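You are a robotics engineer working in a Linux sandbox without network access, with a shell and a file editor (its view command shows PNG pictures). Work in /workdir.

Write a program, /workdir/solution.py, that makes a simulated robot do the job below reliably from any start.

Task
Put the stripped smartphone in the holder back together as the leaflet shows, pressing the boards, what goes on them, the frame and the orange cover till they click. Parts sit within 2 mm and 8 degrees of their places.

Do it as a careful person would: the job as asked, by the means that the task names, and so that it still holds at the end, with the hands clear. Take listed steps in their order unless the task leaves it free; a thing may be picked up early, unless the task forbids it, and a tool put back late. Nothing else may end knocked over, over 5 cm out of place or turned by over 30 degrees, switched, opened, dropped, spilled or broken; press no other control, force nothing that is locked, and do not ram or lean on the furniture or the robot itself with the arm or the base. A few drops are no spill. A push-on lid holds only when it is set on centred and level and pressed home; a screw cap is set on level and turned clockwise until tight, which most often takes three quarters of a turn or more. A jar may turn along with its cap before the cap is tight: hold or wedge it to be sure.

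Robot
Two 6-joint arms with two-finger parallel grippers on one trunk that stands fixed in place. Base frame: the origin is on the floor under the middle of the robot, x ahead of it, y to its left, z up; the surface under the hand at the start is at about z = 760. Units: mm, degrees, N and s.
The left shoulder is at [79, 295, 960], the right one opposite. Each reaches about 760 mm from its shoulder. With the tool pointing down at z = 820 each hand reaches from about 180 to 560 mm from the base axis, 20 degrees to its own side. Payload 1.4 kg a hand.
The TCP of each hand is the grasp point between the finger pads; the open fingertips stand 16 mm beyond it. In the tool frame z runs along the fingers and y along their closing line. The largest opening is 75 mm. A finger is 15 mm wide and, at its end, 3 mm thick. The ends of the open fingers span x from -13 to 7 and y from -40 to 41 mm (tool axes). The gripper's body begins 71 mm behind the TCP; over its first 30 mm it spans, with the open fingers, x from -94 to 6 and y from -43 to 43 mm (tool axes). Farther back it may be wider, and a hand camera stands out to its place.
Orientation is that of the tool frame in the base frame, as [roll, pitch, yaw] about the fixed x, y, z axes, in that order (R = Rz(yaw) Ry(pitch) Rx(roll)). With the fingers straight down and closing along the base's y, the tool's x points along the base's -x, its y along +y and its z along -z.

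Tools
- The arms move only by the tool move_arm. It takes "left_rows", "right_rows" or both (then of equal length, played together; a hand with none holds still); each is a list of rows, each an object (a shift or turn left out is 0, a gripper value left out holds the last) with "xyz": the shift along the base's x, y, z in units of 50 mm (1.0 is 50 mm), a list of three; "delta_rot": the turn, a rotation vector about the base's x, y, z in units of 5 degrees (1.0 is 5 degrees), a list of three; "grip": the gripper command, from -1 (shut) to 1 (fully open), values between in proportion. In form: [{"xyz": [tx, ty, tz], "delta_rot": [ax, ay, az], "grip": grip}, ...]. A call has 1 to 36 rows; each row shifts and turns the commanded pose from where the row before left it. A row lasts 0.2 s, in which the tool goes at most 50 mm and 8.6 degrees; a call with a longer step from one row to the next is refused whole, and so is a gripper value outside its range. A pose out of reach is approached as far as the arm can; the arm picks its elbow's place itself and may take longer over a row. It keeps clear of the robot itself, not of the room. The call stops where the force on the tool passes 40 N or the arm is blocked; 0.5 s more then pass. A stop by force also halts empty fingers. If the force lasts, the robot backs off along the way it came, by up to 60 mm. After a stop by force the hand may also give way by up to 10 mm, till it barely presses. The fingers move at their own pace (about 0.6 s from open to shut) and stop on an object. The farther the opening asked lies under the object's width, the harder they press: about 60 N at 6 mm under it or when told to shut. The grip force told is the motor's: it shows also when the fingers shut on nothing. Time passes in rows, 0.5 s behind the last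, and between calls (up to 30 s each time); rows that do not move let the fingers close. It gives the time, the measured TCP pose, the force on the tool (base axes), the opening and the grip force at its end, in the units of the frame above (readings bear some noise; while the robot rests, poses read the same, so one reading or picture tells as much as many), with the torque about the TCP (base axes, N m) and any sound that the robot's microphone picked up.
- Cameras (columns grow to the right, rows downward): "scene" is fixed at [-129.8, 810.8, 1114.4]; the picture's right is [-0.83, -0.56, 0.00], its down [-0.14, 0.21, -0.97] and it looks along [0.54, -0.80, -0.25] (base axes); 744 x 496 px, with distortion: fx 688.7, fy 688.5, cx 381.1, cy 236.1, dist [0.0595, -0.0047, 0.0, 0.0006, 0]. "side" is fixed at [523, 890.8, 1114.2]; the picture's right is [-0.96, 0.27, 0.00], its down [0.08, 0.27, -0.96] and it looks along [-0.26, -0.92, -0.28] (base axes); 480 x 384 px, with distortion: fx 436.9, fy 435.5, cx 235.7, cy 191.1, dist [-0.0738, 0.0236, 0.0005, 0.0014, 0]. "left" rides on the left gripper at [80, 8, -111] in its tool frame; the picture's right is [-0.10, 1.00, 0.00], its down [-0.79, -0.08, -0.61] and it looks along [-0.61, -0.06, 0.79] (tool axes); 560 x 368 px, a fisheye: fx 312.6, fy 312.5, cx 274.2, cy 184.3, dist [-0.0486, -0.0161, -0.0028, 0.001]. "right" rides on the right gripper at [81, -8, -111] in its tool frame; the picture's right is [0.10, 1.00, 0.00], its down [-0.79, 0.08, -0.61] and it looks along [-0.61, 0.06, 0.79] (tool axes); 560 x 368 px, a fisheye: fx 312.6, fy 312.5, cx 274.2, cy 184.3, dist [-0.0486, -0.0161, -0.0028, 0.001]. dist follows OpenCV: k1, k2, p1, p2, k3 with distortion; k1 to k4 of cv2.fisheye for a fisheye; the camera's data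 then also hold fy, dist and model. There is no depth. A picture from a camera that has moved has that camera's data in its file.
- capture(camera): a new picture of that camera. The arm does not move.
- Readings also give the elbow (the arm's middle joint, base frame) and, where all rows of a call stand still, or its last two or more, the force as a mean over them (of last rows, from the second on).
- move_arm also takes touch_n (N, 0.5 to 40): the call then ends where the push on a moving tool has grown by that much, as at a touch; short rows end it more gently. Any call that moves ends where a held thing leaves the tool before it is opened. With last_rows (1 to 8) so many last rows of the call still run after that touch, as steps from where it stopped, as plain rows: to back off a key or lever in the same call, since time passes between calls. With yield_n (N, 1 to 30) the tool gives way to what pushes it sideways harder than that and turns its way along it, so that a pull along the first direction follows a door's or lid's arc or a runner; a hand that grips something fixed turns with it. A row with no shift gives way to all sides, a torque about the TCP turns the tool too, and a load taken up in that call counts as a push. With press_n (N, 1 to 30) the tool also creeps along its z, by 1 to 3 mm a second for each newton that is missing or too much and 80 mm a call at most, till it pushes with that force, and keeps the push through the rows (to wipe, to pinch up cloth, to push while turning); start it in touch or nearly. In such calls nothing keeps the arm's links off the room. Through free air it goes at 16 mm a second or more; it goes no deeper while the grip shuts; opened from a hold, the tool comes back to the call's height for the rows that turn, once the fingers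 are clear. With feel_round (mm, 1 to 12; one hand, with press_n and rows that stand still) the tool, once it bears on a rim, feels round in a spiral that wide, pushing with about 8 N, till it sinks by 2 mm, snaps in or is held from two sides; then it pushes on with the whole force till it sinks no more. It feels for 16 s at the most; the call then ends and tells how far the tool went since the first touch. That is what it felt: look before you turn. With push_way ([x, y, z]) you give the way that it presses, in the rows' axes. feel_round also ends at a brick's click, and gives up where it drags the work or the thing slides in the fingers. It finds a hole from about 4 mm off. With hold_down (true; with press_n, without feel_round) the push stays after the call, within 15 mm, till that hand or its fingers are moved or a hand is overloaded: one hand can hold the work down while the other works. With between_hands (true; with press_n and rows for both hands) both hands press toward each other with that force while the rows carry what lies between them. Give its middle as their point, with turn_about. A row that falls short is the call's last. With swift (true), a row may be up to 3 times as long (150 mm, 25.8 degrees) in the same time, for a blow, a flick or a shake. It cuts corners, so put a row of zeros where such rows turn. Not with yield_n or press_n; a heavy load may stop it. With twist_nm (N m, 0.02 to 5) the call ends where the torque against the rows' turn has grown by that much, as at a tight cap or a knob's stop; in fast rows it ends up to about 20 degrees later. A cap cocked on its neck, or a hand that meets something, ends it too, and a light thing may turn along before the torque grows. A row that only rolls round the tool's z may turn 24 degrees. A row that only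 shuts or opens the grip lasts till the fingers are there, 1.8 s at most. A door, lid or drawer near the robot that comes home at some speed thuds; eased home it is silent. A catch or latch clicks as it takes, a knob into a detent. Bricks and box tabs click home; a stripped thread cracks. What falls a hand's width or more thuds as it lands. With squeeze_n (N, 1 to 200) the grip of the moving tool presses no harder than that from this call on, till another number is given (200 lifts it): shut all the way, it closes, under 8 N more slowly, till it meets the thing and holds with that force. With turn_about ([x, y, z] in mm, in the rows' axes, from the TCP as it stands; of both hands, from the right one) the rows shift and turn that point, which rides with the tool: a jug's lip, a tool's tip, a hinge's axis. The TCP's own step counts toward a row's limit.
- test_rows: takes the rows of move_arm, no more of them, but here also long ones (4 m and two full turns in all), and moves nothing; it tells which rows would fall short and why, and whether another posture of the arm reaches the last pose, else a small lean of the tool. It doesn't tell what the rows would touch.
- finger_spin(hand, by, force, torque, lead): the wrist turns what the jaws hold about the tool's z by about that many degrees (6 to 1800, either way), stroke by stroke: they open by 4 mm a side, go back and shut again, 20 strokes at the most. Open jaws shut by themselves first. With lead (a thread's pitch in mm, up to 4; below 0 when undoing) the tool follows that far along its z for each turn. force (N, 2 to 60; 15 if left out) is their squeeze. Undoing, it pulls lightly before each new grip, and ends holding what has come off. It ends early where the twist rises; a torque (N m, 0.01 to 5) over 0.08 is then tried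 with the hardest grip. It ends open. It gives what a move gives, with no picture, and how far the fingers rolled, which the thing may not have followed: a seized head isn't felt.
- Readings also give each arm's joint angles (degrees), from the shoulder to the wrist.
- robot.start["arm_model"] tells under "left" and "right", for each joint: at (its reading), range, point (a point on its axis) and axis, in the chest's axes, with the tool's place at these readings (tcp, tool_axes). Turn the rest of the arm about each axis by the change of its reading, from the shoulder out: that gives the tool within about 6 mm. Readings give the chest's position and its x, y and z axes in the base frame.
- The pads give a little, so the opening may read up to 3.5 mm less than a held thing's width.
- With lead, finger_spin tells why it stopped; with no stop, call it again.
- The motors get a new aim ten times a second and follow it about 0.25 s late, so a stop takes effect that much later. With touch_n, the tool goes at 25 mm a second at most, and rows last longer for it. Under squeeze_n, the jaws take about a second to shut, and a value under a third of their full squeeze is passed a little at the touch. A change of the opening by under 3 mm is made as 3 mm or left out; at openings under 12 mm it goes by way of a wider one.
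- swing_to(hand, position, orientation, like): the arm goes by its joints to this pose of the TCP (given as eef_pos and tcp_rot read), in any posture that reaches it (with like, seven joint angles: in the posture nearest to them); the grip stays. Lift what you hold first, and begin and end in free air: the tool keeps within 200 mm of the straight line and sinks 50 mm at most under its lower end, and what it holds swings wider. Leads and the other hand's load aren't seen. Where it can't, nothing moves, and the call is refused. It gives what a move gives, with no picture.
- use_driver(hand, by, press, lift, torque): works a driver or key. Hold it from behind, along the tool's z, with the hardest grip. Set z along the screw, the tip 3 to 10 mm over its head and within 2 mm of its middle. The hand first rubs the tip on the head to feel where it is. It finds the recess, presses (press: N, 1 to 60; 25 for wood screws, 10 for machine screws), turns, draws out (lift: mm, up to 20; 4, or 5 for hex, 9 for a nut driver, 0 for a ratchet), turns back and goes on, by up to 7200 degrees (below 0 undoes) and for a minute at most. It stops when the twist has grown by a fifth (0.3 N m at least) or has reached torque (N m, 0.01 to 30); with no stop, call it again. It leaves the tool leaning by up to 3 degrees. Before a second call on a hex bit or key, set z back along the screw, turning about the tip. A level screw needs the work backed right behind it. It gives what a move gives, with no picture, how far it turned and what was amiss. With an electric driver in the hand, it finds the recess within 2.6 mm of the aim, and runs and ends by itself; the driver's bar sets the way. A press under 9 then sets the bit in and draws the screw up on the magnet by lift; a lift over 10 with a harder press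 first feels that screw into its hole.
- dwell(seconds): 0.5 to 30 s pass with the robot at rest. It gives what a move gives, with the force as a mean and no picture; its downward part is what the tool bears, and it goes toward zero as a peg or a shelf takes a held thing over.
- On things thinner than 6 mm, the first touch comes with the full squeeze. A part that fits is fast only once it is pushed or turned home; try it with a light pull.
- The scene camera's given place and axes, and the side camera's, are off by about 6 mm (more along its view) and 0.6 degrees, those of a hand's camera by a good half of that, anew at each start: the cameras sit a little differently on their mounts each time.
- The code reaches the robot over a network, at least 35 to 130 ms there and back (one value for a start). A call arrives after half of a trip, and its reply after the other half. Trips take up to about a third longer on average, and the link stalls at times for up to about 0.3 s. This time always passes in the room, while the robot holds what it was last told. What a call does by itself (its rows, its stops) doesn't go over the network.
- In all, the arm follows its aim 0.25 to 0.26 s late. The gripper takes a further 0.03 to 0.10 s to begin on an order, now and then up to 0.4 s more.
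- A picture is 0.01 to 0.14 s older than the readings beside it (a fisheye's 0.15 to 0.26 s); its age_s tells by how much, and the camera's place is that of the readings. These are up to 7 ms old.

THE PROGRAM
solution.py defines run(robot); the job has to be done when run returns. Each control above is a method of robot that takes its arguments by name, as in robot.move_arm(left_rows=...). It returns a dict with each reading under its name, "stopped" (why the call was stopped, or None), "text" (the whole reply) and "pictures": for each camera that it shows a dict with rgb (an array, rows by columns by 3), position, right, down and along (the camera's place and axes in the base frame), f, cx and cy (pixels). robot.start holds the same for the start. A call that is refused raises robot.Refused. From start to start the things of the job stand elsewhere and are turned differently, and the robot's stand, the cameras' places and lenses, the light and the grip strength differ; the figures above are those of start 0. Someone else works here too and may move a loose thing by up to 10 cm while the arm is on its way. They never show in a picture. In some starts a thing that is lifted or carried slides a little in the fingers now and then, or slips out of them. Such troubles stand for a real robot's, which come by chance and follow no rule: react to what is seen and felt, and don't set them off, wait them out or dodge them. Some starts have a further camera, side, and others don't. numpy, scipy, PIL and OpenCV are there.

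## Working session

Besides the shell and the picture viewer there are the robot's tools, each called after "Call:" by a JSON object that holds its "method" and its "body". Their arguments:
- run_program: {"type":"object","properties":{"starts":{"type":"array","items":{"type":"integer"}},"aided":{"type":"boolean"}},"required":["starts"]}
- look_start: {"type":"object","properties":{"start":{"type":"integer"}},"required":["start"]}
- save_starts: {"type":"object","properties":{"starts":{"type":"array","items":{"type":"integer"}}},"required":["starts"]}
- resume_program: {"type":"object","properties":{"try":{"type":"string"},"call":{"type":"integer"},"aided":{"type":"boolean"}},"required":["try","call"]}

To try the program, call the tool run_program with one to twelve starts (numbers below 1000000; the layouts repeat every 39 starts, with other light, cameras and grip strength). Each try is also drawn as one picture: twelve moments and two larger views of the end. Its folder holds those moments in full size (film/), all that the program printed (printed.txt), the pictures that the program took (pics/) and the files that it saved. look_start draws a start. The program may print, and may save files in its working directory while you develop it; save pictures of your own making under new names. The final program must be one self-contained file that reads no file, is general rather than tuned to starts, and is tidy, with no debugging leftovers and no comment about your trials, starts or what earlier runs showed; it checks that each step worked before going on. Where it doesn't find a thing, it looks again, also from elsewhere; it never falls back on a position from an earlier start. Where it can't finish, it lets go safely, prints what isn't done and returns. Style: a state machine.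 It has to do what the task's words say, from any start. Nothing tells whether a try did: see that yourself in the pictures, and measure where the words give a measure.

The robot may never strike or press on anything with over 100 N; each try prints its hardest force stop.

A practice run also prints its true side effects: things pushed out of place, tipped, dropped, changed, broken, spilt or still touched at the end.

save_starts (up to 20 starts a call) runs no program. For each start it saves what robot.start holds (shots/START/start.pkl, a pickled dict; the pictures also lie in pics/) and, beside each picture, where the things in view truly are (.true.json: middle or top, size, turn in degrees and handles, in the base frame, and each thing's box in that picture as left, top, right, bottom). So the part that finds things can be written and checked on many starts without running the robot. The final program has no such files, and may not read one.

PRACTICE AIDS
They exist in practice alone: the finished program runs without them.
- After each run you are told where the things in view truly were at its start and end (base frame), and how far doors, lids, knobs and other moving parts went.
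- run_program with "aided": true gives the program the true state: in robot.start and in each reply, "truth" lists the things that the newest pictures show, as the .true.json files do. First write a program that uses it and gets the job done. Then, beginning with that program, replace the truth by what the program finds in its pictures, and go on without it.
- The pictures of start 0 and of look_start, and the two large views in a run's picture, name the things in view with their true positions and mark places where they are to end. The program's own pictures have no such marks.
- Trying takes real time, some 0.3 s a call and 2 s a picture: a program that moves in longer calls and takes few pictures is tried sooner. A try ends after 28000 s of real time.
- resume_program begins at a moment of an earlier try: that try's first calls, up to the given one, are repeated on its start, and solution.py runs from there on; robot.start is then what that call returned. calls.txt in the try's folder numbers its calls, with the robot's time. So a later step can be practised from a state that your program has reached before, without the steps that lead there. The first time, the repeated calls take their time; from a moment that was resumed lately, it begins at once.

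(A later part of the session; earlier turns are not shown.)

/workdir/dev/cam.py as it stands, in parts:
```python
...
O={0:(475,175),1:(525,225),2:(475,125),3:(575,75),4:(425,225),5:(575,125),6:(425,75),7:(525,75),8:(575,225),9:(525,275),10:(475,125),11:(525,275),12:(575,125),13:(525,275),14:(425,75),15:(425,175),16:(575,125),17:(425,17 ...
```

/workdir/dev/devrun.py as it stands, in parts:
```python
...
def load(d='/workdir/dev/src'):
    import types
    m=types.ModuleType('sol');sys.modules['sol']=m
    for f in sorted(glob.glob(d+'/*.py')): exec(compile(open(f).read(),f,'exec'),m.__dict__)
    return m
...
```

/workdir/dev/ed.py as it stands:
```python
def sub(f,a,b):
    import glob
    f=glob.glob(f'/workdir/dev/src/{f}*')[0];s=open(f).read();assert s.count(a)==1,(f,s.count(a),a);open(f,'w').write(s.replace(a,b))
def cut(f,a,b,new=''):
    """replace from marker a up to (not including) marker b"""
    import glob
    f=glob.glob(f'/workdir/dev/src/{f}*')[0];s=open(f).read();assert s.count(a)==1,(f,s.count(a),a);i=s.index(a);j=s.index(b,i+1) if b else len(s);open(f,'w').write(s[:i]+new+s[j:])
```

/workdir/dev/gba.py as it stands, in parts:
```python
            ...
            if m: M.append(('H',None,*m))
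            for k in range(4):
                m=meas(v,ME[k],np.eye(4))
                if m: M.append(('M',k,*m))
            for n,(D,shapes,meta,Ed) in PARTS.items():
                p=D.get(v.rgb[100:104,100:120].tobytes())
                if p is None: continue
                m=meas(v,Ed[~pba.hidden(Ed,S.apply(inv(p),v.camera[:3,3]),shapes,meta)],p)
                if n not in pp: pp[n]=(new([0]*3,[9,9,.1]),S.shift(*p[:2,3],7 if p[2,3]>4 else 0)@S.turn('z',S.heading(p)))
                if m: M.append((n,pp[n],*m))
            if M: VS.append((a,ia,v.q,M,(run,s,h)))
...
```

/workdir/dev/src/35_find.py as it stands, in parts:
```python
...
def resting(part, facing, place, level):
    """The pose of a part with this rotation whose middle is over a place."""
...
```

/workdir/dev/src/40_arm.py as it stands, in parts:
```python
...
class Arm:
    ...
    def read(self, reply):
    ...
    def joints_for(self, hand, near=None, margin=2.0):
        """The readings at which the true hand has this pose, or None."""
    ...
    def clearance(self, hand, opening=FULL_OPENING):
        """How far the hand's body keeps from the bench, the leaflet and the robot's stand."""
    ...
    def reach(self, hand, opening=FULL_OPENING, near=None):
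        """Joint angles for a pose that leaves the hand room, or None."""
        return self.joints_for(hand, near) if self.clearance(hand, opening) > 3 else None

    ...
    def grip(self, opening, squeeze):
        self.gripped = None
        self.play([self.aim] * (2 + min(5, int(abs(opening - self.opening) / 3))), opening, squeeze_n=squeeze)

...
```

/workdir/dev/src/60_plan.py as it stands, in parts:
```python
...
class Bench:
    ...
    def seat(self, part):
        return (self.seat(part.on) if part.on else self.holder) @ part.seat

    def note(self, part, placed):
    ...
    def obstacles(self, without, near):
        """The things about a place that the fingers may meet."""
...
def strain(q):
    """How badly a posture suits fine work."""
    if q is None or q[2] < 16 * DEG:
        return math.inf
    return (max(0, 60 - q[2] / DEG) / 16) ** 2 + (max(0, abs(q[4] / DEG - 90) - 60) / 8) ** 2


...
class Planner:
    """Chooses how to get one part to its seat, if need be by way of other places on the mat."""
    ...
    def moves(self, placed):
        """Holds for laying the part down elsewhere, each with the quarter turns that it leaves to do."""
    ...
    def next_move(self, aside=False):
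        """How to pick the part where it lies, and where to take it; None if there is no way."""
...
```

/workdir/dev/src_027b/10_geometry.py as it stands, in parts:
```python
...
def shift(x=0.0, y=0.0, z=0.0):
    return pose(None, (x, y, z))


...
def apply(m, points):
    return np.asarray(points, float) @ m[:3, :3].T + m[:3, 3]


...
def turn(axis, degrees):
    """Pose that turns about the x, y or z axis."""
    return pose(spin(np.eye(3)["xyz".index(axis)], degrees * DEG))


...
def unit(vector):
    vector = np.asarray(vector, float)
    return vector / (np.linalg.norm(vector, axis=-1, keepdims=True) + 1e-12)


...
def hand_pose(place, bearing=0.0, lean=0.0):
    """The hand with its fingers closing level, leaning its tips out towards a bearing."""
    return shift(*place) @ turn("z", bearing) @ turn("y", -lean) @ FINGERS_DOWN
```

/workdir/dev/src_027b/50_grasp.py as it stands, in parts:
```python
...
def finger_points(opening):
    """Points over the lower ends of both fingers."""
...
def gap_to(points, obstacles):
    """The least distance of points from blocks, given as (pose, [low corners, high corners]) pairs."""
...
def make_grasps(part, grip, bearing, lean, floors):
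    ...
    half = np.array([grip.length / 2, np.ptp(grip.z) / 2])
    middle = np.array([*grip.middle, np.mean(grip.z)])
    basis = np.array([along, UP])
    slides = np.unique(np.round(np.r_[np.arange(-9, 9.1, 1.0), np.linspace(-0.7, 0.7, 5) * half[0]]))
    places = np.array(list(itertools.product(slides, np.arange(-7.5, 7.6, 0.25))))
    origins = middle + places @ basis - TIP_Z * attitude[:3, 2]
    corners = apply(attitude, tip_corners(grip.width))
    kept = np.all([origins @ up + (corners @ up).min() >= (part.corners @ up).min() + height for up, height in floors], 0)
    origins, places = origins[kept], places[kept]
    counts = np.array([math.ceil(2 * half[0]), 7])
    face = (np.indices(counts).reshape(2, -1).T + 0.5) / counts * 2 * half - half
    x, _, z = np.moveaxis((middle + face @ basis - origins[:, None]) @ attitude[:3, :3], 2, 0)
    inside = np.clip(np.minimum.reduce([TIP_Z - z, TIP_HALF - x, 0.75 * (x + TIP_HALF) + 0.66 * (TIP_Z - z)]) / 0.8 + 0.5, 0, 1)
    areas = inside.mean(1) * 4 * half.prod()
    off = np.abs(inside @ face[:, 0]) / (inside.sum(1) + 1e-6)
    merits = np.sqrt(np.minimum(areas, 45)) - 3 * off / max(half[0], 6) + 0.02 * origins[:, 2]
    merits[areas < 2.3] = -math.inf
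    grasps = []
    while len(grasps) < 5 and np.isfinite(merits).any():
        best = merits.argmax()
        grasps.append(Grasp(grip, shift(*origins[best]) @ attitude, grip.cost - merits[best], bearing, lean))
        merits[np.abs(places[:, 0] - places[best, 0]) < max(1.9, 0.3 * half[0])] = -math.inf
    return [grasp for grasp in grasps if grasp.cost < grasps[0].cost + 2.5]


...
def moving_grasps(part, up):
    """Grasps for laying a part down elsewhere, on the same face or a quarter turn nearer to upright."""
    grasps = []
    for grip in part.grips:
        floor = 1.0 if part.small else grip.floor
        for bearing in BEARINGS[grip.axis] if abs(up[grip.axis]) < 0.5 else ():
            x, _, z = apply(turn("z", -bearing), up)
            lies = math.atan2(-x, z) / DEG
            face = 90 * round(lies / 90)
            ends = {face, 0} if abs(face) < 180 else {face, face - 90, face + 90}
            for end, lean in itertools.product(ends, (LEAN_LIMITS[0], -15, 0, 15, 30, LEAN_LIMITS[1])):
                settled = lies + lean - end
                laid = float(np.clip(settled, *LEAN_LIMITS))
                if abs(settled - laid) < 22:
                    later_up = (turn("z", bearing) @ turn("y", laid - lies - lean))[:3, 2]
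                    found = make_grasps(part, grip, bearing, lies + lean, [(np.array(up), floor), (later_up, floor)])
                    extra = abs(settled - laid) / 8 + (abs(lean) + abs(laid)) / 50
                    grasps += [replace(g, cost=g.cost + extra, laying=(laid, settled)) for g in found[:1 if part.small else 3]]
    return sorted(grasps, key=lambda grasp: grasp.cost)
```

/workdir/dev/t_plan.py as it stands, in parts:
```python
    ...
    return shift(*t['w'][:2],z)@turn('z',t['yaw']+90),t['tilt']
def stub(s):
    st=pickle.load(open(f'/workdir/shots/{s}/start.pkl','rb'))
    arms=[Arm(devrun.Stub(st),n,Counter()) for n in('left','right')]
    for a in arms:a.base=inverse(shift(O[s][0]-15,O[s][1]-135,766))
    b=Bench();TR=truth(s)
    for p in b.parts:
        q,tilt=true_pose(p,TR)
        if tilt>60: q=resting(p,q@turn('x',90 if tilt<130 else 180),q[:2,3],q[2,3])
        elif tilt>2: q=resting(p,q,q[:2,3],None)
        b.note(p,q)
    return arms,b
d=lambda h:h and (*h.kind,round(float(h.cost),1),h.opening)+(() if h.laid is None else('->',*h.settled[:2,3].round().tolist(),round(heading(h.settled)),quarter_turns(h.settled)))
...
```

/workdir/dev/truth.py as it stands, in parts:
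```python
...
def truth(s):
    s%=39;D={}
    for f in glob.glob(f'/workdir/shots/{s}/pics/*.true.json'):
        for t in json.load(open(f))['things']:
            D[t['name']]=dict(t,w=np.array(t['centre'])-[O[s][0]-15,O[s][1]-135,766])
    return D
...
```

```bash
cd /workdir/dev; cat > t_why.py <<'E'
from t_plan import *
for a in sys.argv[1:]:
    s,n=a.split(':');s=int(s);arms,b=stub(s);p=[p for p in b.parts if p.name.startswith(n)][0];pl=Planner(b,arms,p);P0=b.poses[p]
    t=[t for k,t in truth(s).items() if k.endswith(p.name)][0];print(s,p.name,t);print(P0.round(2))
    things=b.obstacles(p,P0[:3,3])
    for h,left in pl.moves(P0):
        hand=P0@h.grasp.hand;w=h.grasp.grip.width
        q=h.arm.joints_for(hand)
        if q is None: continue
        print(h.kind,round(h.grasp.lean),left,'cost %.1f'%h.cost,'clear %.0f'%h.arm.clearance(hand,w+10),'strain %.1f'%strain(q),'hover',h.arm.reach(shift(z=HOVER)@hand,w+10,q) is not None,'gap',[round(gap_to(apply(hand,finger_points(w+k)),things),1) for k in (10,4)],'tool z',hand[:3,2].round(2))
E
python t_why.py 6:head 22:head 15:vib 18:vib 26:main | cut -c1-260
```

```text
6 headphone module {'name': 'headphone module', 'centre': [212.0, -38.0, 764.0], 'size': [13.0, 8.0, 6.0], 'yaw': 90.0, 'tilt': 90, 'foot_top_z': [760.0, 768.0], 'box': [154, 9, 168, 18], 'w': array([-198.,   22.,   -2.])}
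[[  -1.     -0.      0.   -198.  ]
 [   0.     -0.      1.     19.15]
 [   0.      1.      0.      0.45]
 [   0.      0.      0.      1.  ]]
('right', 0, -90, 9) 90 1 cost -6.5 clear -20 strain 0.0 hover False gap [np.float64(-3.8), np.float64(-1.4)] tool z [-0.  0. -1.]
('left', 0, 90, -9) -90 1 cost -6.5 clear -20 strain 0.0 hover False gap [np.float64(-3.8), np.float64(-1.4)] tool z [ 0. -0. -1.]
('left', 0, 90, -10) -105 1 cost -5.6 clear -20 strain 0.0 hover False gap [np.float64(-3.8), np.float64(-1.4)] tool z [ 0.    0.26 -0.97]
('right', 0, -90, 8) 75 1 cost -5.6 clear -20 strain 0.0 hover False gap [np.float64(-3.8), np.float64(-1.4)] tool z [-0.   -0.26 -0.97]
('left', 0, 90, -8) -75 1 cost -5.6 clear -20 strain 0.0 hover False gap [np.float64(-3.8), np.float64(-1.2)] tool z [ 0.   -0.26 -0.97]
('right', 0, -90, 10) 105 1 cost -5.6 clear -20 strain 0.0 hover False gap [np.float64(-3.8), np.float64(-1.2)] tool z [-0.    0.26 -0.97]
('right', 0, -90, 6) 57 1 cost -5.1 clear -20 strain 0.0 hover False gap [np.float64(-4.1), np.float64(-1.8)] tool z [-0.   -0.54 -0.84]
('left', 0, 90, -6) -60 1 cost -5.0 clear -20 strain 0.0 hover False gap [np.float64(-3.8), np.float64(-1.4)] tool z [-0.   -0.5  -0.87]
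('right', 0, -90, 12) 120 1 cost -4.9 clear -20 strain 0.0 hover False gap [np.float64(-3.8), np.float64(-1.4)] tool z [ 0.    0.5  -0.87]
('left', 0, 90, -5) -50 1 cost -4.6 clear -20 strain 0.0 hover False gap [np.float64(-3.8), np.float64(-1.4)] tool z [-0.   -0.64 -0.77]
('right', 0, -90, 13) 130 1 cost -4.4 clear -20 strain 0.0 hover False gap [np.float64(-3.8), np.float64(-1.4)] tool z [ 0.    0.64 -0.77]
('right', 0, -90, 6) 57 0 cost -2.0 clear -20 strain 0.0 hover False gap [np.float64(-4.1), np.float64(-1.8)] tool z [-0.   -0.54 -0.84]
('left', 0, 90, -5) -50 0 cost -2.0 clear -20 strain 0.0 hover False gap [np.float64(-3.8), np.float64(-1.4)] tool z [-0.   -0.64 -0.77]
22 headphone module {'name': 'headphone module', 'centre': [361.0, 173.0, 764.0], 'size': [13.0, 8.0, 6.0], 'yaw': -69.0, 'tilt': 90, 'foot_top_z': [760.0, 768.0], 'box': [98, 127, 108, 137], 'w': array([-199.,  183.,   -2.])}
[[   0.93   -0.      0.36 -200.02]
 [   0.36    0.     -0.93  185.66]
 [   0.      1.      0.      0.45]
 [   0.      0.      0.      1.  ]]
('left', 0, -90, 9) 90 1 cost -6.5 clear 58 strain 0.0 hover True gap [np.float64(-4.6), np.float64(-3.1)] tool z [ 0.  0. -1.]
('left', 0, -90, 8) 75 1 cost -5.6 clear 35 strain 0.0 hover True gap [np.float64(-3.0), np.float64(-1.4)] tool z [-0.09  0.24 -0.97]
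('left', 0, -90, 10) 105 1 cost -5.6 clear 56 strain 0.0 hover True gap [np.float64(-2.6), np.float64(-1.5)] tool z [ 0.09 -0.24 -0.97]
('left', 0, -90, 6) 57 1 cost -5.1 clear -0 strain 0.0 hover True gap [np.float64(-3.6), np.float64(-2.0)] tool z [-0.2   0.51 -0.84]
('right', 0, 90, -6) -60 1 cost -5.0 clear 40 strain 0.8 hover True gap [np.float64(-3.2), np.float64(-0.9)] tool z [-0.18  0.47 -0.87]
('left', 0, -90, 12) 120 1 cost -4.9 clear 40 strain 0.0 hover True gap [np.float64(-2.5), np.float64(-0.8)] tool z [ 0.18 -0.47 -0.87]
('right', 0, 90, -5) -50 1 cost -4.6 clear 18 strain 0.0 hover True gap [np.float64(-3.0), np.float64(-0.7)] tool z [-0.23  0.6  -0.77]
('left', 0, -90, 13) 130 1 cost -4.4 clear 18 strain 0.0 hover True gap [np.float64(-2.7), np.float64(-0.5)] tool z [ 0.23 -0.6  -0.77]
('left', 0, -90, 6) 57 0 cost -2.0 clear -0 strain 0.0 hover True gap [np.float64(-4.2), np.float64(-3.2)] tool z [-0.2   0.51 -0.84]
('right', 0, 90, -5) -50 0 cost -2.0 clear 18 strain 0.0 hover True gap [np.float64(-3.7), np.float64(-2.1)] tool z [-0.23  0.6  -0.77]
15 vibration motor {'name': 'vibration motor', 'centre': [217.0, -138.0, 765.0], 'size': [10.0, 10.0, 6.0], 'yaw': 89.0, 'tilt': 90, 'foot_top_z': [759.0, 771.0], 'box': [92, 53, 102, 61], 'w': array([-193., -178.,   -1.])}
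[[  -1.     -0.      0.02 -193.04]
 [   0.02   -0.      1.   -180.55]
 [   0.      1.      0.     -2.08]
 [   0.      0.      0.      1.  ]]
('left', 0, 90, -9) -90 1 cost -6.0 clear -17 strain 0.3 hover False gap [np.float64(-5.1), np.float64(-5.1)] tool z [ 0. -0. -1.]
('right', 0, -90, 9) 90 1 cost -6.0 clear -15 strain 0.0 hover False gap [np.float64(-5.1), np.float64(-5.1)] tool z [-0.  0. -1.]
('right', 0, -90, 8) 75 1 cost -5.4 clear -15 strain 0.0 hover False gap [np.float64(-5.6), np.float64(-5.6)] tool z [-0.   -0.26 -0.97]
('left', 0, 90, -8) -75 1 cost -5.3 clear -15 strain 0.0 hover False gap [np.float64(-5.6), np.float64(-5.6)] tool z [-0.   -0.26 -0.97]
('right', 0, -90, 10) 105 1 cost -5.3 clear -15 strain 0.0 hover False gap [np.float64(-5.6), np.float64(-5.6)] tool z [ 0.    0.26 -0.97]
('right', 0, -90, 6) 57 1 cost -4.5 clear -14 strain 0.0 hover False gap [np.float64(-5.3), np.float64(-5.3)] tool z [-0.01 -0.54 -0.84]
('right', 0, 90, -12) -123 1 cost -4.4 clear -17 strain 0.0 hover False gap [np.float64(-5.3), np.float64(-5.3)] tool z [ 0.01  0.54 -0.84]
('left', 0, 90, -5) -50 1 cost -4.2 clear -14 strain 0.0 hover False gap [np.float64(-5.9), np.float64(-5.9)] tool z [-0.01 -0.64 -0.77]
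('left', 0, 90, -6) -60 1 cost -4.1 clear -14 strain 0.0 hover False gap [np.float64(-5.1), np.float64(-5.1)] tool z [-0.01 -0.5  -0.87]
('right', 0, -90, 13) 130 1 cost -4.0 clear -16 strain 0.0 hover False gap [np.float64(-5.9), np.float64(-5.9)] tool z [ 0.01  0.64 -0.77]
('right', 0, -90, 12) 120 1 cost -3.9 clear -16 strain 0.0 hover False gap [np.float64(-5.1), np.float64(-5.1)] tool z [ 0.01  0.5  -0.87]
('left', 0, 90, -5) -50 0 cost -0.2 clear -14 strain 0.0 hover False gap [np.float64(-5.9), np.float64(-5.9)] tool z [-0.01 -0.64 -0.77]
('right', 0, -90, 6) 57 0 cost 0.1 clear -14 strain 0.0 hover False gap [np.float64(-5.3), np.float64(-5.3)] tool z [-0.01 -0.54 -0.84]
18 vibration motor {'name': 'vibration motor', 'centre': [643.0, -241.0, 765.0], 'size': [10.0, 10.0, 6.0], 'yaw': 89.0, 'tilt': 90, 'foot_top_z': [758.0, 772.0], 'w': array([  83., -231.,   -1.])}
[[  -1.     -0.      0.02   82.96]
 [   0.02   -0.      1.   -233.55]
 [   0.      1.      0.     -3.08]
 [   0.      0.      0.      1.  ]]
26 main camera {'name': 'main camera', 'centre': [400.0, 428.0, 766.0], 'size': [12.0, 12.0, 7.0], 'yaw': -18.0, 'tilt': 90, 'foot_top_z': [760.0, 772.0], 'box': [462, 139, 472, 152], 'w': array([-60., 338.,   0.])}
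[[  0.31  -0.     0.95 -63.21]
 [  0.95   0.    -0.31 339.04]
 [  0.     1.     0.    -0.05]
 [  0.     0.     0.     1.  ]]
('left', 0, -90, 9) 90 1 cost -6.4 clear 59 strain 0.0 hover True gap [np.float64(-4.1), np.float64(-4.1)] tool z [ 0.  0. -1.]
('left', 0, -90, 8) 75 1 cost -5.7 clear 35 strain 0.0 hover True gap [np.float64(-4.6), np.float64(-3.6)] tool z [-0.25  0.08 -0.97]
('left', 0, -90, 10) 105 1 cost -5.6 clear 56 strain 0.0 hover True gap [np.float64(-4.6), np.float64(-3.3)] tool z [ 0.25 -0.08 -0.97]
('left', 0, -90, 12) 120 1 cost -4.7 clear 40 strain 0.0 hover True gap [np.float64(-4.0), np.float64(-3.1)] tool z [ 0.48 -0.15 -0.87]
('left', 0, -90, 13) 130 1 cost -4.4 clear 18 strain 0.0 hover True gap [np.float64(-4.9), np.float64(-3.4)] tool z [ 0.61 -0.2  -0.77]
```

```bash
cd /workdir/dev; python - <<'E'
s=open('t_plan.py').read()
s=s.replace("q=resting(p,q@turn('x',90 if tilt<130 else 180),q[:2,3],q[2,3])","q=resting(p,q@turn('y',FLIP*90 if tilt<130 else 180),q[:2,3],TABLE_Z)").replace("def stub(s):","FLIP=-1 if '-f' in sys.argv else 1\nsys.argv=[a for a in sys.argv if a!='-f']\ndef stub(s):")
open('t_plan.py','w').write(s)
s=open('t_why.py').read()
s=s.replace("    for h,left in pl.moves(P0):","""    out=[]
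    for k in range(4):
        h=pl.next_move();out.append(d(h))
        if not h or h.laid is None: break
        b.note(p,h.settled)
    print(*out)
    if h: continue
    b.note(p,P0)
    for h,left in pl.moves(P0):""").replace("round(gap_to(apply(hand,finger_points(w+k)),things),1)","round(float(gap_to(apply(hand,finger_points(w+k)),things)),1)").replace(";print(P0.round(2))",";print(P0[:3,2].round(2))")
open('t_why.py','w').write(s)
E
(python t_why.py -f 6:head 22:head 24:head 15:vib 18:vib 26:main 11:wide 29:wide | cut -c1-260 > /tmp/p1.txt &) ;python t_why.py 6:head 22:head 24:head 15:vib 18:vib 26:main 11:wide 29:wide | cut -c1-260; sleep 5; echo FLIPPED; cat /tmp/p1.txt
```

```text
6 headphone module {'name': 'headphone module', 'centre': [212.0, -38.0, 764.0], 'size': [13.0, 8.0, 6.0], 'yaw': 90.0, 'tilt': 90, 'foot_top_z': [760.0, 768.0], 'box': [154, 9, 168, 18], 'w': array([-198.,   22.,   -2.])}
[-1.  0.  0.]
('left', 1, 180, -9, 15.4, np.float64(22.9), '->', -69.0, 102.0, -57, 1) ('right', 1, 180, -5, -4.4, np.float64(22.9), '->', -70.0, 0.0, -60, 0) ('right', 0, 90, 0, -5.7, np.float64(17.9))
22 headphone module {'name': 'headphone module', 'centre': [361.0, 173.0, 764.0], 'size': [13.0, 8.0, 6.0], 'yaw': -69.0, 'tilt': 90, 'foot_top_z': [760.0, 768.0], 'box': [98, 127, 108, 137], 'w': array([-199.,  183.,   -2.])}
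[0.93 0.36 0.  ]
('left', 1, 0, 13, 21.2, np.float64(16.9), '->', -170.0, -37.0, 90, 1) ('right', 1, 180, -5, -0.4, np.float64(22.9), '->', -170.0, -40.0, -60, 0) ('left', 1, 0, 3, -1.8, np.float64(22.9))
24 headphone module {'name': 'headphone module', 'centre': [466.0, 431.0, 764.0], 'size': [13.0, 8.0, 6.0], 'yaw': 19.0, 'tilt': 90, 'foot_top_z': [760.0, 768.0], 'box': [453, 167, 458, 177], 'w': array([  6., 341.,  -2.])}
[-0.33  0.95  0.  ]
('left', 1, 180, -5, -4.7, np.float64(22.9), '->', -150.0, -80.0, 60, 0) ('left', 0, 90, 0, -6.0, np.float64(17.9))
15 vibration motor {'name': 'vibration motor', 'centre': [217.0, -138.0, 765.0], 'size': [10.0, 10.0, 6.0], 'yaw': 89.0, 'tilt': 90, 'foot_top_z': [759.0, 771.0], 'box': [92, 53, 102, 61], 'w': array([-193., -178.,   -1.])}
[-1.    0.02  0.  ]
None
('left', 1, 180, -9) -90 1 cost -6.0 clear 5 strain 0.0 hover True gap [-1.1, -1.1] tool z [ 0.  0. -1.]
('right', 1, 180, -9) -90 1 cost -6.0 clear 5 strain 0.0 hover True gap [-1.1, -1.1] tool z [ 0.  0. -1.]
('left', 1, 0, 9) 90 1 cost -6.0 clear -34 strain 0.0 hover False gap [-0.2, -0.1] tool z [-0. -0. -1.]
('left', 1, 180, -10) -105 1 cost -5.4 clear 23 strain 0.7 hover True gap [-1.3, -1.3] tool z [-0.26  0.   -0.97]
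('right', 1, 180, -10) -105 1 cost -5.4 clear 23 strain 0.0 hover True gap [-1.3, -1.3] tool z [-0.26  0.   -0.97]
('left', 1, 0, 8) 75 1 cost -5.4 clear -53 strain 0.0 hover False gap [-2.6, -2.6] tool z [ 0.26 -0.   -0.97]
('right', 1, 0, 8) 75 1 cost -5.4 clear -53 strain 0.0 hover False gap [-2.6, -2.6] tool z [ 0.26 -0.   -0.97]
('left', 1, 180, -8) -75 1 cost -5.3 clear -19 strain 0.0 hover False gap [-2.6, -2.6] tool z [ 0.26 -0.   -0.97]
('right', 1, 180, -8) -75 1 cost -5.3 clear -19 strain 0.0 hover False gap [-2.6, -2.6] tool z [ 0.26 -0.   -0.97]
('left', 1, 0, 10) 105 1 cost -5.3 clear -16 strain 0.0 hover False gap [-0.5, -0.4] tool z [-0.26  0.   -0.97]
('left', 1, 0, 6) 57 1 cost -4.5 clear -75 strain 0.0 hover False gap [-1.5, -1.4] tool z [ 0.54 -0.01 -0.84]
('right', 1, 0, 6) 57 1 cost -4.5 clear -75 strain 0.0 hover False gap [-1.5, -1.4] tool z [ 0.54 -0.01 -0.84]
('right', 1, 180, -12) -123 1 cost -4.4 clear 0 strain 0.0 hover True gap [-2.3, -2.3] tool z [-0.54  0.01 -0.84]
('left', 1, 180, -5) -50 1 cost -4.2 clear -70 strain 0.0 hover False gap [-1.1, -1.1] tool z [ 0.64 -0.01 -0.77]
('right', 1, 180, -5) -50 1 cost -4.2 clear -70 strain 0.0 hover False gap [-1.1, -1.1] tool z [ 0.64 -0.01 -0.77]
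('left', 1, 180, -6) -60 1 cost -4.1 clear -48 strain 0.0 hover False gap [-1.1, -1.1] tool z [ 0.5  -0.01 -0.87]
('right', 1, 180, -6) -60 1 cost -4.1 clear -48 strain 0.0 hover False gap [-1.1, -1.1] tool z [ 0.5  -0.01 -0.87]
('left', 1, 180, -5) -50 0 cost -0.2 clear -70 strain 0.0 hover False gap [1.1, 1.1] tool z [ 0.64 -0.01 -0.77]
('right', 1, 180, -5) -50 0 cost -0.2 clear -70 strain 0.0 hover False gap [1.1, 1.1] tool z [ 0.64 -0.01 -0.77]
('left', 1, 0, 6) 57 0 cost 0.1 clear -82 strain 0.0 hover False gap [1.2, 1.2] tool z [ 0.54 -0.01 -0.84]
('right', 1, 0, 6) 57 0 cost 0.1 clear -82 strain 0.0 hover False gap [1.2, 1.2] tool z [ 0.54 -0.01 -0.84]
18 vibration motor {'name': 'vibration motor', 'centre': [643.0, -241.0, 765.0], 'size': [10.0, 10.0, 6.0], 'yaw': 89.0, 'tilt': 90, 'foot_top_z': [758.0, 772.0], 'w': array([  83., -231.,   -1.])}
[-1.    0.02  0.  ]
('right', 1, 180, -6, 18.8, np.float64(16.85), '->', -168.0, -19.0, -126, 1) ('left', 1, 0, 6, -0.8, np.float64(19.85), '->', -170.0, -20.0, 0, 0) ('right', 0, -90, -3, -1.2, np.float64(19.85))
26 main camera {'name': 'main camera', 'centre': [400.0, 428.0, 766.0], 'size': [12.0, 12.0, 7.0], 'yaw': -18.0, 'tilt': 90, 'foot_top_z': [760.0, 772.0], 'box': [462, 139, 472, 152], 'w': array([-60., 338.,   0.])}
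[0.31 0.95 0.  ]
('left', 1, 0, 9, 11.4, np.float64(21.9), '->', -148.0, -77.0, -120, 1) ('left', 1, 0, 6, -8.1, np.float64(21.9), '->', -150.0, -80.0, -90, 0) ('left', 0, 90, 0, -6.4, np.float64(21.9))
11 wide camera {'name': 'wide camera', 'centre': [306.0, 351.0, 765.0], 'size': [10.0, 10.0, 6.0], 'yaw': 120.0, 'tilt': 90, 'foot_top_z': [760.0, 770.0], 'box': [372, 20, 385, 31], 'w': array([-204.,  211.,   -1.])}
[-0.87 -0.5   0.  ]
('left', 1, 180, -9, 13.2, np.float64(20.0), '->', -173.0, -141.0, 93, 1) ('left', 1, 0, 6, -5.9, np.float64(20.0), '->', -170.0, -140.0, 0, 0) ('left', 0, 90, 0, -5.8, np.float64(20.0))
29 wide camera {'name': 'wide camera', 'centre': [309.0, 86.0, 765.0], 'size': [10.0, 10.0, 6.0], 'yaw': -7.0, 'tilt': 90, 'foot_top_z': [760.0, 770.0], 'box': [222, 57, 233, 66], 'w': array([-201.,   46.,   -1.])}
[0.12 0.99 0.  ]
('left', 1, 180, -8, 17.0, np.float64(14.0), '->', -147.0, -39.0, -55, 1) ('left', 1, 180, -5, -5.9, np.float64(20.0), '->', -150.0, -40.0, 30, 0) ('left', 0, 90, 0, -5.7, np.float64(20.0))
FLIPPED
6 headphone module {'name': 'headphone module', 'centre': [212.0, -38.0, 764.0], 'size': [13.0, 8.0, 6.0], 'yaw': 90.0, 'tilt': 90, 'foot_top_z': [760.0, 768.0], 'box': [154, 9, 168, 18], 'w': array([-198.,   22.,   -2.])}
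[ 1. -0.  0.]
('left', 1, 180, 8, 16.5, np.float64(22.9), '->', -151.0, 78.0, -16, 1) ('left', 1, 0, -5, -4.4, np.float64(22.9), '->', -150.0, 80.0, 60, 0) ('right', 0, 90, 0, -5.7, np.float64(17.9))
22 headphone module {'name': 'headphone module', 'centre': [361.0, 173.0, 764.0], 'size': [13.0, 8.0, 6.0], 'yaw': -69.0, 'tilt': 90, 'foot_top_z': [760.0, 768.0], 'box': [98, 127, 108, 137], 'w': array([-199.,  183.,   -2.])}
[-0.93 -0.36  0.  ]
('left', 1, 0, -5, -0.4, np.float64(22.9), '->', -170.0, -40.0, -150, 0) ('left', 1, 0, 3, -1.8, np.float64(22.9))
24 headphone module {'name': 'headphone module', 'centre': [466.0, 431.0, 764.0], 'size': [13.0, 8.0, 6.0], 'yaw': 19.0, 'tilt': 90, 'foot_top_z': [760.0, 768.0], 'box': [453, 167, 458, 177], 'w': array([  6., 341.,  -2.])}
[ 0.33 -0.95  0.  ]
('left', 1, 0, -8, 16.1, np.float64(22.9), '->', -149.0, -78.0, -72, 1) ('right', 1, 0, -5, -4.7, np.float64(22.9), '->', -150.0, -80.0, 120, 0) ('left', 0, 90, 0, -6.0, np.float64(17.9))
15 vibration motor {'name': 'vibration motor', 'centre': [217.0, -138.0, 765.0], 'size': [10.0, 10.0, 6.0], 'yaw': 89.0, 'tilt': 90, 'foot_top_z': [759.0, 771.0], 'box': [92, 53, 102, 61], 'w': array([-193., -178.,   -1.])}
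[ 1.   -0.02  0.  ]
None
('left', 1, 0, -9) -90 1 cost -6.0 clear -27 strain 0.0 hover False gap [-4.1, -4.1] tool z [ 0.  0. -1.]
('left', 1, 180, 9) 90 1 cost -6.0 clear 5 strain 0.0 hover True gap [-4.1, -4.1] tool z [-0. -0. -1.]
('right', 1, 180, 9) 90 1 cost -6.0 clear 5 strain 0.0 hover True gap [-4.1, -4.1] tool z [-0. -0. -1.]
('left', 1, 0, -10) -105 1 cost -5.4 clear -53 strain 0.0 hover False gap [-2.6, -2.6] tool z [ 0.26 -0.   -0.97]
('right', 1, 0, -10) -105 1 cost -5.4 clear -53 strain 0.0 hover False gap [-2.6, -2.6] tool z [ 0.26 -0.   -0.97]
('left', 1, 180, 8) 75 1 cost -5.4 clear 23 strain 0.7 hover True gap [-2.1, -2.0] tool z [-0.26  0.   -0.97]
('right', 1, 180, 8) 75 1 cost -5.4 clear 23 strain 0.0 hover True gap [-2.1, -2.0] tool z [-0.26  0.   -0.97]
('left', 1, 0, -8) -75 1 cost -5.3 clear -16 strain 0.0 hover False gap [-0.5, -0.4] tool z [-0.26  0.   -0.97]
('left', 1, 180, 10) 105 1 cost -5.3 clear -19 strain 0.0 hover False gap [-2.6, -2.6] tool z [ 0.26 -0.   -0.97]
('right', 1, 180, 10) 105 1 cost -5.3 clear -19 strain 0.0 hover False gap [-2.6, -2.6] tool z [ 0.26 -0.   -0.97]
('right', 1, 180, 6) 57 1 cost -4.5 clear 0 strain 0.0 hover True gap [-2.3, -2.3] tool z [-0.54  0.01 -0.84]
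('left', 1, 0, -12) -123 1 cost -4.4 clear -75 strain 0.0 hover False gap [-2.0, -1.9] tool z [ 0.54 -0.01 -0.84]
('right', 1, 0, -12) -123 1 cost -4.4 clear -75 strain 0.0 hover False gap [-2.0, -1.9] tool z [ 0.54 -0.01 -0.84]
('left', 1, 180, 13) 130 1 cost -4.0 clear -70 strain 0.0 hover False gap [-1.1, -1.1] tool z [ 0.64 -0.01 -0.77]
('right', 1, 180, 13) 130 1 cost -4.0 clear -70 strain 0.0 hover False gap [-1.1, -1.1] tool z [ 0.64 -0.01 -0.77]
('left', 1, 180, 12) 120 1 cost -3.9 clear -48 strain 0.0 hover False gap [-1.1, -1.1] tool z [ 0.5  -0.01 -0.87]
('right', 1, 180, 12) 120 1 cost -3.9 clear -48 strain 0.0 hover False gap [-1.1, -1.1] tool z [ 0.5  -0.01 -0.87]
('right', 1, 180, 6) 57 0 cost 0.1 clear 0 strain 0.0 hover True gap [-3.7, -3.7] tool z [-0.54  0.01 -0.84]
18 vibration motor {'name': 'vibration motor', 'centre': [643.0, -241.0, 765.0], 'size': [10.0, 10.0, 6.0], 'yaw': 89.0, 'tilt': 90, 'foot_top_z': [758.0, 772.0], 'w': array([  83., -231.,   -1.])}
[ 1.   -0.02  0.  ]
('right', 1, 180, 12, 18.9, np.float64(16.85), '->', -169.0, -22.0, -21, 1) ('right', 1, 180, 6, -0.8, np.float64(19.85), '->', -170.0, -20.0, -180, 0) ('right', 0, -90, -3, -1.2, np.float64(19.85))
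26 main camera {'name': 'main camera', 'centre': [400.0, 428.0, 766.0], 'size': [12.0, 12.0, 7.0], 'yaw': -18.0, 'tilt': 90, 'foot_top_z': [760.0, 772.0], 'box': [462, 139, 472, 152], 'w': array([-60., 338.,   0.])}
[-0.31 -0.95  0.  ]
('left', 1, 0, -6, 16.2, np.float64(15.9), '->', -148.0, -83.0, -56, 1) ('right', 1, 180, 6, -8.1, np.float64(21.9), '->', -150.0, -80.0, -120, 0) ('left', 0, 90, 0, -6.4, np.float64(21.9))
11 wide camera {'name': 'wide camera', 'centre': [306.0, 351.0, 765.0], 'size': [10.0, 10.0, 6.0], 'yaw': 120.0, 'tilt': 90, 'foot_top_z': [760.0, 770.0], 'box': [372, 20, 385, 31], 'w': array([-204.,  211.,   -1.])}
[0.87 0.5  0.  ]
('left', 1, 180, 8, 14.2, np.float64(20.0), '->', -173.0, -141.0, -55, 1) ('left', 1, 180, 6, -5.9, np.float64(20.0), '->', -170.0, -140.0, -180, 0) ('left', 0, 90, 0, -5.8, np.float64(20.0))
29 wide camera {'name': 'wide camera', 'centre': [309.0, 86.0, 765.0], 'size': [10.0, 10.0, 6.0], 'yaw': -7.0, 'tilt': 90, 'foot_top_z': [760.0, 770.0], 'box': [222, 57, 233, 66], 'w': array([-201.,   46.,   -1.])}
[-0.12 -0.99  0.  ]
('right', 1, 0, -5, -4.2, np.float64(14.0), '->', -150.0, -40.0, 150, 0) ('left', 0, 90, 0, -5.7, np.float64(20.0))
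```

```bash
cd /workdir/dev; python - <<'E'
from ed import *
sub('50','''    merits[areas < 2.3] = -math.inf
    grasps = []''','''    merits[areas < 2.3] = -math.inf
    grasps, sideways = [], origins @ unit(np.cross(floors[0][0], np.eye(3)[grip.axis]))''')
sub('50','merits[np.abs(places[:, 0] - places[best, 0]) < max(1.9, 0.3 * half[0])] = -math.inf','merits[np.abs(sideways - sideways[best]) < max(1.9, 0.3 * half[0])] = -math.inf')
sub('50','    origins, places = origins[kept], places[kept]\n','    origins = origins[kept]\n')
sub('50','for g in found[:1 if part.small else 3]]','for g in found[:4]]')
E
cat > t_tilt.py <<'E'
from t_plan import *
for s in (30,31,36,5,19,37,12):
    arms,b=stub(s);p=b.parts[-1];goal=b.seat(p);print('start',s,O[s])
    for tilt in (0,4,8,12,16,20):
        best=[]
        for arm in arms:
          for bearing in (90,-90):
            for lean in (-40,-30,-15,0,20,30,38,45):
              for y in (-45,-25,0,25,45):
                hand=goal@shift(-29.5,0,0)@turn('y',-tilt)@shift(29.5,0,0)@hand_pose((0,y,5+6*abs(math.sin(lean*DEG))),bearing,lean)@shift(z=-TIP_Z)
                q=arm.reach(hand,63)
                if q is not None: best.append((round(q[2]/DEG),arm.name[0],bearing,lean,y,round(q[4]/DEG)))
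        print('  tilt',tilt,sorted(best)[::-1][:2],[x for x in sorted(best)[::-1] if x[4]==0][:1])
E
python t_tilt.py; python t_why.py 15:vib | cut -c1-260 | head -5; python t_why.py -f 15:vib | cut -c1-260 | head -5; python -c "
import json;print(json.dumps([t for t in json.load(open('/workdir/shots/30/pics/000_scene.true.json'))] )[:1500])" 2>&1 | head -20; ls /workdir/shots/30 /workdir/shots/30/pics
```

```text
start 30 (625, 225)
  tilt 0 [] []
  tilt 4 [] []
  tilt 8 [(42, 'l', -90, 45, 45, 46), (42, 'l', -90, 45, 25, 47)] [(41, 'l', -90, 45, 0, 48)]
  tilt 12 [(55, 'l', -90, 45, 45, 47), (55, 'l', -90, 45, 25, 48)] [(53, 'l', -90, 45, 0, 49)]
  tilt 16 [(65, 'l', -90, 45, 45, 47), (64, 'l', -90, 45, 25, 48)] [(63, 'l', -90, 45, 0, 49)]
  tilt 20 [(73, 'l', -90, 45, 45, 48), (72, 'l', -90, 45, 25, 49)] [(71, 'l', -90, 45, 0, 50)]
start 31 (625, 175)
  tilt 0 [] []
  tilt 4 [] []
  tilt 8 [(40, 'l', 90, -40, 45, 51), (40, 'l', -90, 45, 45, 48)] [(37, 'l', 90, -40, 0, 52)]
  tilt 12 [(53, 'l', -90, 45, 45, 49), (51, 'l', 90, -40, 45, 52)] [(49, 'l', 90, -40, 0, 53)]
  tilt 16 [(63, 'l', -90, 45, 45, 50), (61, 'l', -90, 45, 25, 51)] [(58, 'l', -90, 45, 0, 52)]
  tilt 20 [(71, 'l', -90, 45, 45, 51), (69, 'l', -90, 45, 25, 52)] [(67, 'l', -90, 45, 0, 53)]
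start 36 (625, 125)
  tilt 0 [] []
  tilt 4 [] []
  tilt 8 [(39, 'r', -90, -40, -45, 52), (37, 'r', -90, -40, -25, 53)] [(32, 'r', -90, -40, 0, 53)]
  tilt 12 [(50, 'r', 90, 45, -45, 50), (50, 'r', -90, -40, -45, 53)] [(45, 'r', -90, -40, 0, 54)]
  tilt 16 [(60, 'r', 90, 45, -45, 51), (58, 'r', 90, 45, -25, 52)] [(55, 'r', -90, -40, 0, 55)]
  tilt 20 [(68, 'r', 90, 45, -45, 52), (66, 'r', 90, 45, -25, 54)] [(63, 'r', 90, 45, 0, 55)]
start 5 (575, 125)
  tilt 0 [(57, 'r', -90, -40, -45, 51), (56, 'r', -90, -40, -25, 51)] [(53, 'r', -90, -40, 0, 52)]
  tilt 4 [(64, 'r', -90, -40, -45, 51), (63, 'r', -90, -40, -25, 52)] [(61, 'r', -90, -40, 0, 53)]
  tilt 8 [(71, 'r', -90, -40, -45, 52), (70, 'r', -90, -40, -25, 53)] [(68, 'r', -90, -40, 0, 54)]
  tilt 12 [(77, 'r', -90, -40, -45, 53), (76, 'r', 90, 45, -45, 51)] [(74, 'r', -90, -40, 0, 55)]
  tilt 16 [(83, 'r', 90, 45, -45, 52), (82, 'r', -90, -40, -45, 54)] [(79, 'r', -90, -40, 0, 56)]
  tilt 20 [(89, 'r', 90, 45, -45, 53), (87, 'r', 90, 45, -25, 55)] [(84, 'r', 90, 45, 0, 56)]
start 19 (575, 175)
  tilt 0 [(57, 'l', 90, -40, 45, 50), (57, 'l', 90, -40, 25, 51)] [(56, 'l', 90, -40, 0, 51)]
  tilt 4 [(65, 'l', 90, -40, 45, 51), (64, 'l', 90, -40, 25, 51)] [(63, 'l', 90, -40, 0, 52)]
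  tilt 8 [(71, 'l', 90, -40, 45, 51), (71, 'l', 90, -40, 25, 52)] [(70, 'l', 90, -40, 0, 53)]
  tilt 12 [(78, 'l', -90, 45, 45, 49), (77, 'l', 90, -30, 45, 62)] [(76, 'l', 90, -40, 0, 54)]
  tilt 16 [(85, 'l', -90, 45, 45, 50), (83, 'l', 90, -30, 45, 63)] [(81, 'l', 90, -40, 0, 55)]
  tilt 20 [(91, 'l', -90, 45, 45, 51), (89, 'l', -90, 45, 25, 53)] [(87, 'l', -90, 45, 0, 54)]
start 37 (575, 225)
  tilt 0 [(57, 'l', 90, -40, 25, 50), (57, 'l', 90, -40, 0, 50)] [(57, 'l', 90, -40, 0, 50)]
  tilt 4 [(65, 'l', 90, -40, 0, 51), (64, 'l', 90, -40, 45, 50)] [(65, 'l', 90, -40, 0, 51)]
  tilt 8 [(72, 'l', -90, 45, 45, 47), (72, 'l', -90, 45, 25, 47)] [(71, 'l', 90, -40, 0, 51)]
  tilt 12 [(80, 'l', -90, 45, 45, 47), (79, 'l', -90, 45, 25, 48)] [(78, 'l', -90, 45, 0, 49)]
  tilt 16 [(86, 'l', -90, 45, 45, 48), (86, 'l', -90, 45, 25, 49)] [(85, 'l', -90, 45, 0, 50)]
  tilt 20 [(92, 'l', -90, 45, 45, 48), (92, 'l', -90, 45, 25, 50)] [(91, 'l', -90, 45, 0, 51)]
start 12 (575, 125)
  tilt 0 [(57, 'r', -90, -40, -45, 51), (55, 'r', -90, -40, -25, 51)] [(53, 'r', -90, -40, 0, 52)]
  tilt 4 [(64, 'r', -90, -40, -45, 51), (63, 'r', -90, -40, -25, 52)] [(61, 'r', -90, -40, 0, 53)]
  tilt 8 [(71, 'r', -90, -40, -45, 52), (70, 'r', -90, -40, -25, 53)] [(68, 'r', -90, -40, 0, 54)]
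  tilt 12 [(77, 'r', -90, -40, -45, 53), (76, 'r', 90, 45, -45, 51)] [(74, 'r', -90, -40, 0, 55)]
  tilt 16 [(83, 'r', 90, 45, -45, 52), (82, 'r', -90, -40, -45, 54)] [(79, 'r', -90, -40, 0, 56)]
  tilt 20 [(89, 'r', 90, 45, -45, 53), (87, 'r', 90, 45, -25, 55)] [(84, 'r', 90, 45, 0, 56)]
15 vibration motor {'name': 'vibration motor', 'centre': [217.0, -138.0, 765.0], 'size': [10.0, 10.0, 6.0], 'yaw': 89.0, 'tilt': 90, 'foot_top_z': [759.0, 771.0], 'box': [92, 53, 102, 61], 'w': array([-193., -178.,   -1.])}
[-1.    0.02  0.  ]
None
('left', 1, 180, -9) -90 1 cost -6.0 clear 5 strain 0.0 hover True gap [-1.1, -1.1] tool z [ 0.  0. -1.]
('right', 1, 180, -9) -90 1 cost -6.0 clear 5 strain 0.0 hover True gap [-1.1, -1.1] tool z [ 0.  0. -1.]
15 vibration motor {'name': 'vibration motor', 'centre': [217.0, -138.0, 765.0], 'size': [10.0, 10.0, 6.0], 'yaw': 89.0, 'tilt': 90, 'foot_top_z': [759.0, 771.0], 'box': [92, 53, 102, 61], 'w': array([-193., -178.,   -1.])}
[ 1.   -0.02  0.  ]
None
('left', 1, 0, -9) -90 1 cost -6.0 clear -27 strain 0.0 hover False gap [-4.1, -4.1] tool z [ 0.  0. -1.]
('left', 1, 180, 9) 90 1 cost -6.0 clear 5 strain 0.0 hover True gap [-4.1, -4.1] tool z [-0. -0. -1.]
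["time_s", "things"]
/workdir/shots/30:
pics
start.pkl

/workdir/shots/30/pics:
000_left.json
000_left.png
000_left.true.json
000_right.json
000_right.png
000_right.true.json
000_scene.json
000_scene.png
000_scene.true.json
000_side.json
000_side.png
000_side.true.json
```

```bash
cd /workdir/dev; python -c "
import json
for t in json.load(open('/workdir/shots/30/pics/000_scene.true.json'))['things']: print(t)" | cut -c1-260; ls /workdir/runs | tail -3; ls /workdir/runs/027_start0 2>/dev/null; cat truth.py | head -30; cat devrun.py
```

```text
{'name': 'earpiece', 'centre': [512.0, 275.0, 769.0], 'size': [7.0, 14.0, 6.0], 'yaw': -111.0, 'tilt': 0, 'foot_top_z': [766.0, 771.0], 'box': [457, 330, 467, 342]}
{'name': 'selfie camera', 'centre': [645.0, 293.0, 769.0], 'size': [9.0, 9.0, 6.0], 'yaw': -176.0, 'tilt': 0, 'foot_top_z': [766.0, 771.0], 'box': [453, 418, 461, 428]}
{'name': 'headphone module', 'centre': [484.0, 270.0, 769.0], 'size': [13.0, 8.0, 6.0], 'yaw': 169.0, 'tilt': 0, 'foot_top_z': [766.0, 772.0], 'box': [458, 314, 467, 325]}
{'name': 'vibration motor', 'centre': [475.0, 35.0, 769.0], 'size': [10.0, 10.0, 6.0], 'yaw': 45.0, 'tilt': 0, 'foot_top_z': [766.0, 771.0], 'box': [300, 277, 308, 285]}
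{'name': 'slim battery', 'centre': [628.0, -168.0, 769.0], 'size': [52.0, 48.0, 6.0], 'yaw': -154.0, 'tilt': 0, 'foot_top_z': [766.0, 772.0], 'box': [98, 312, 140, 349]}
{'name': 'logic board', 'centre': [625.0, 225.0, 776.0], 'size': [35.0, 50.0, 7.0], 'yaw': -90.0, 'tilt': 0, 'foot_top_z': [773.0, 779.0], 'box': [386, 373, 424, 414]}
{'name': 'charging board', 'centre': [640.0, -45.0, 776.0], 'size': [22.0, 28.0, 6.0], 'yaw': -90.0, 'tilt': 0, 'foot_top_z': [773.0, 779.0], 'box': [186, 344, 212, 366]}
{'name': 'main camera', 'centre': [431.0, 35.0, 769.0], 'size': [12.0, 12.0, 7.0], 'yaw': -47.0, 'tilt': 0, 'foot_top_z': [766.0, 773.0], 'box': [308, 254, 319, 265]}
{'name': 'wide camera', 'centre': [603.0, -47.0, 769.0], 'size': [10.0, 10.0, 6.0], 'yaw': -170.0, 'tilt': 0, 'foot_top_z': [766.0, 772.0], 'box': [206, 331, 217, 340]}
{'name': 'shield can', 'centre': [460.0, 225.0, 775.0], 'size': [14.0, 15.0, 4.0], 'yaw': -90.0, 'tilt': 0, 'foot_top_z': [773.0, 777.0], 'box': [429, 291, 440, 303]}
{'name': 'sim reader', 'centre': [460.0, 105.0, 775.0], 'size': [15.0, 13.0, 4.0], 'yaw': -90.0, 'tilt': 0, 'foot_top_z': [773.0, 777.0], 'box': [347, 275, 359, 285]}
{'name': 'loudspeaker', 'centre': [423.0, 86.0, 769.0], 'size': [18.0, 12.0, 6.0], 'yaw': 53.0, 'tilt': 0, 'foot_top_z': [766.0, 772.0], 'box': [342, 257, 355, 269]}
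{'name': 'link strip', 'centre': [446.0, 309.0, 766.0], 'size': [73.0, 7.0, 5.0], 'yaw': -155.0, 'tilt': 5, 'foot_top_z': [761.0, 772.0], 'box': [486, 287, 506, 327]}
{'name': 'connector clip', 'centre': [513.0, 15.0, 775.0], 'size': [9.0, 30.0, 4.0], 'yaw': -90.0, 'tilt': 0, 'foot_top_z': [773.0, 776.0], 'box': [273, 285, 287, 303]}
{'name': 'mid frame', 'centre': [561.0, 414.0, 771.0], 'size': [137.0, 56.0, 11.0], 'yaw': 14.0, 'tilt': 0, 'foot_top_z': [766.0, 777.0], 'box': [536, 342, 601, 441]}
{'name': 'rear cover', 'centre': [489.0, -166.0, 771.0], 'size': [140.0, 59.0, 11.0], 'yaw': -42.0, 'tilt': 0, 'foot_top_z': [766.0, 777.0], 'box': [119, 230, 224, 291]}
027_start143
027_start146
027_start155
import json,glob,numpy as np
from cam import O
def truth(s):
    s%=39;D={}
    for f in glob.glob(f'/workdir/shots/{s}/pics/*.true.json'):
        for t in json.load(open(f))['things']:
            D[t['name']]=dict(t,w=np.array(t['centre'])-[O[s][0]-15,O[s][1]-135,766])
    return D
if __name__=='__main__':
    TT=[truth(s) for s in range(39)]
    for n in TT[0]:
        W=np.array([t[n]['w'] for t in TT]);B=np.array([t[n]['centre'] for t in TT])
        if W[:,0].std()<1: continue
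        d=np.minimum(np.hypot(B[:,0]-60,B[:,1]-300),np.hypot(B[:,0]-60,B[:,1]+300))
        print(n,'x',W[:,0].min(),W[:,0].max(),'y',W[:,1].min(),W[:,1].max(),'reach',np.sort(d)[[0,-3,-2,-1]].round())
        print('    odd',[(s,*t[n]['w'].astype(int).tolist(),int(t[n]['yaw']),t[n]['tilt']) for s,t in enumerate(TT) if t[n]['tilt'] or t[n]['w'][2]<2])
        print('    far',[(s,*t[n]['w'][:2].astype(int).tolist()) for s,t in enumerate(TT) if t[n]['w'][0]>40 and abs(t[n]['w'][1])<240])
    def corners(t):
        a=np.radians(t['yaw']);R=np.array([[np.cos(a),-np.sin(a)],[np.sin(a),np.cos(a)]]);u=np.linspace(-.5,.5,41)
        p=np.vstack([np.c_[u,u*0+k] for k in(-.5,.5)]+[np.c_[u*0+k,u] for k in(-.5,.5)])*t['size'][:2]
        return p@R.T+t['w'][:2]
    G=[]
    for s,t in enumerate(TT):
        t=dict(t,holder=dict(yaw=0,size=[80,177],w=np.zeros(3)));N=list(t);C={n:corners(t[n]) for n in N}
        for i,a in enumerate(N):
            for b in N[:i]:
                d=np.linalg.norm(C[a][:,None]-C[b][None],axis=2).min()
                if d<6: G.append((round(float(d),1),s,a[:6],b[:6]))
    print(sorted(G))
"""dev harness: loads src/*.py into one namespace, records every call"""
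import glob,pickle,os,time,sys,traceback
sys.path.insert(0,'/workdir/dev')
def load(d='/workdir/dev/src'):
    import types
    m=types.ModuleType('sol');sys.modules['sol']=m
    for f in sorted(glob.glob(d+'/*.py')): exec(compile(open(f).read(),f,'exec'),m.__dict__)
    return m
class Rec:
    def __init__(s,robot):
        s.robot=robot;s.start=robot.start;s.Refused=robot.Refused;s.n=0;s.f=open('rec.pkl','wb');s.put('start',{},robot.start);s.t=0;s.truth=robot.start.get('truth')
    def put(s,name,kw,r): pickle.dump((name,kw,r),s.f);s.f.flush()
    def __getattr__(s,name):
        def call(**kw):
            s.n+=1
            try: r=getattr(s.robot,name)(**kw)
            except s.Refused as e: s.put(name,kw,{'refused':str(e)}); raise
            s.t=r.get('t',s.t);s.put(name,kw,r)
            if r.get('truth'): s.truth=r['truth']
            return r
        return call
def records(run):
    f=open(f'/workdir/runs/{run}/rec.pkl','rb')
    while True:
        try: yield pickle.load(f)
        except EOFError: return
def startno(): return int(os.getcwd().split('start')[-1].split('_')[0])
class Stub:
    def __init__(s,start): s.start={k:v for k,v in start.items()}
```

Call:
{"method": "look_start", "body": {"start": 30}}

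```text
t: 0.0
left_eef_pos: [227.5, 499.2, 993.2]
left_tcp_rot: [179.2, 0.0, -179.8]
left_force: [-0.4, 0.1, -0.6]
left_ft_torque: [0.01, -0.01, -0.02]
left_width: 75.1
left_grasp_force: 0.2
left_joint angles: [-42.9, 3.5, 0.0, 98.0, 77.9, 90.6, -42.8]
left_elbow: [85.9, 324.9, 1224.0]
right_eef_pos: [268.4, -55.7, 994.2]
right_tcp_rot: [-179.9, 0.4, -179.7]
right_force: [0.0, -0.2, 0.6]
right_ft_torque: [0.0, -0.02, 0.0]
right_width: 75.1
right_grasp_force: 0.0
right_joint angles: [44.2, 17.4, 0.0, 81.1, 81.2, 90.3, 43.9]
right_elbow: [130.9, -231.1, 1212.0]
chest position: [-0.1, -0.2, 960.0]
chest axes: [[1.0, 0.0004, 0.0], [-0.0004, 1.0, 0.0], [0.0, 0.0, 1.0]]
pictures: runs/028_start30/pics/000_scene.png, runs/028_start30/pics/000_right.png, runs/028_start30/pics/000_left.png, runs/028_start30/pics/000_side.png
```

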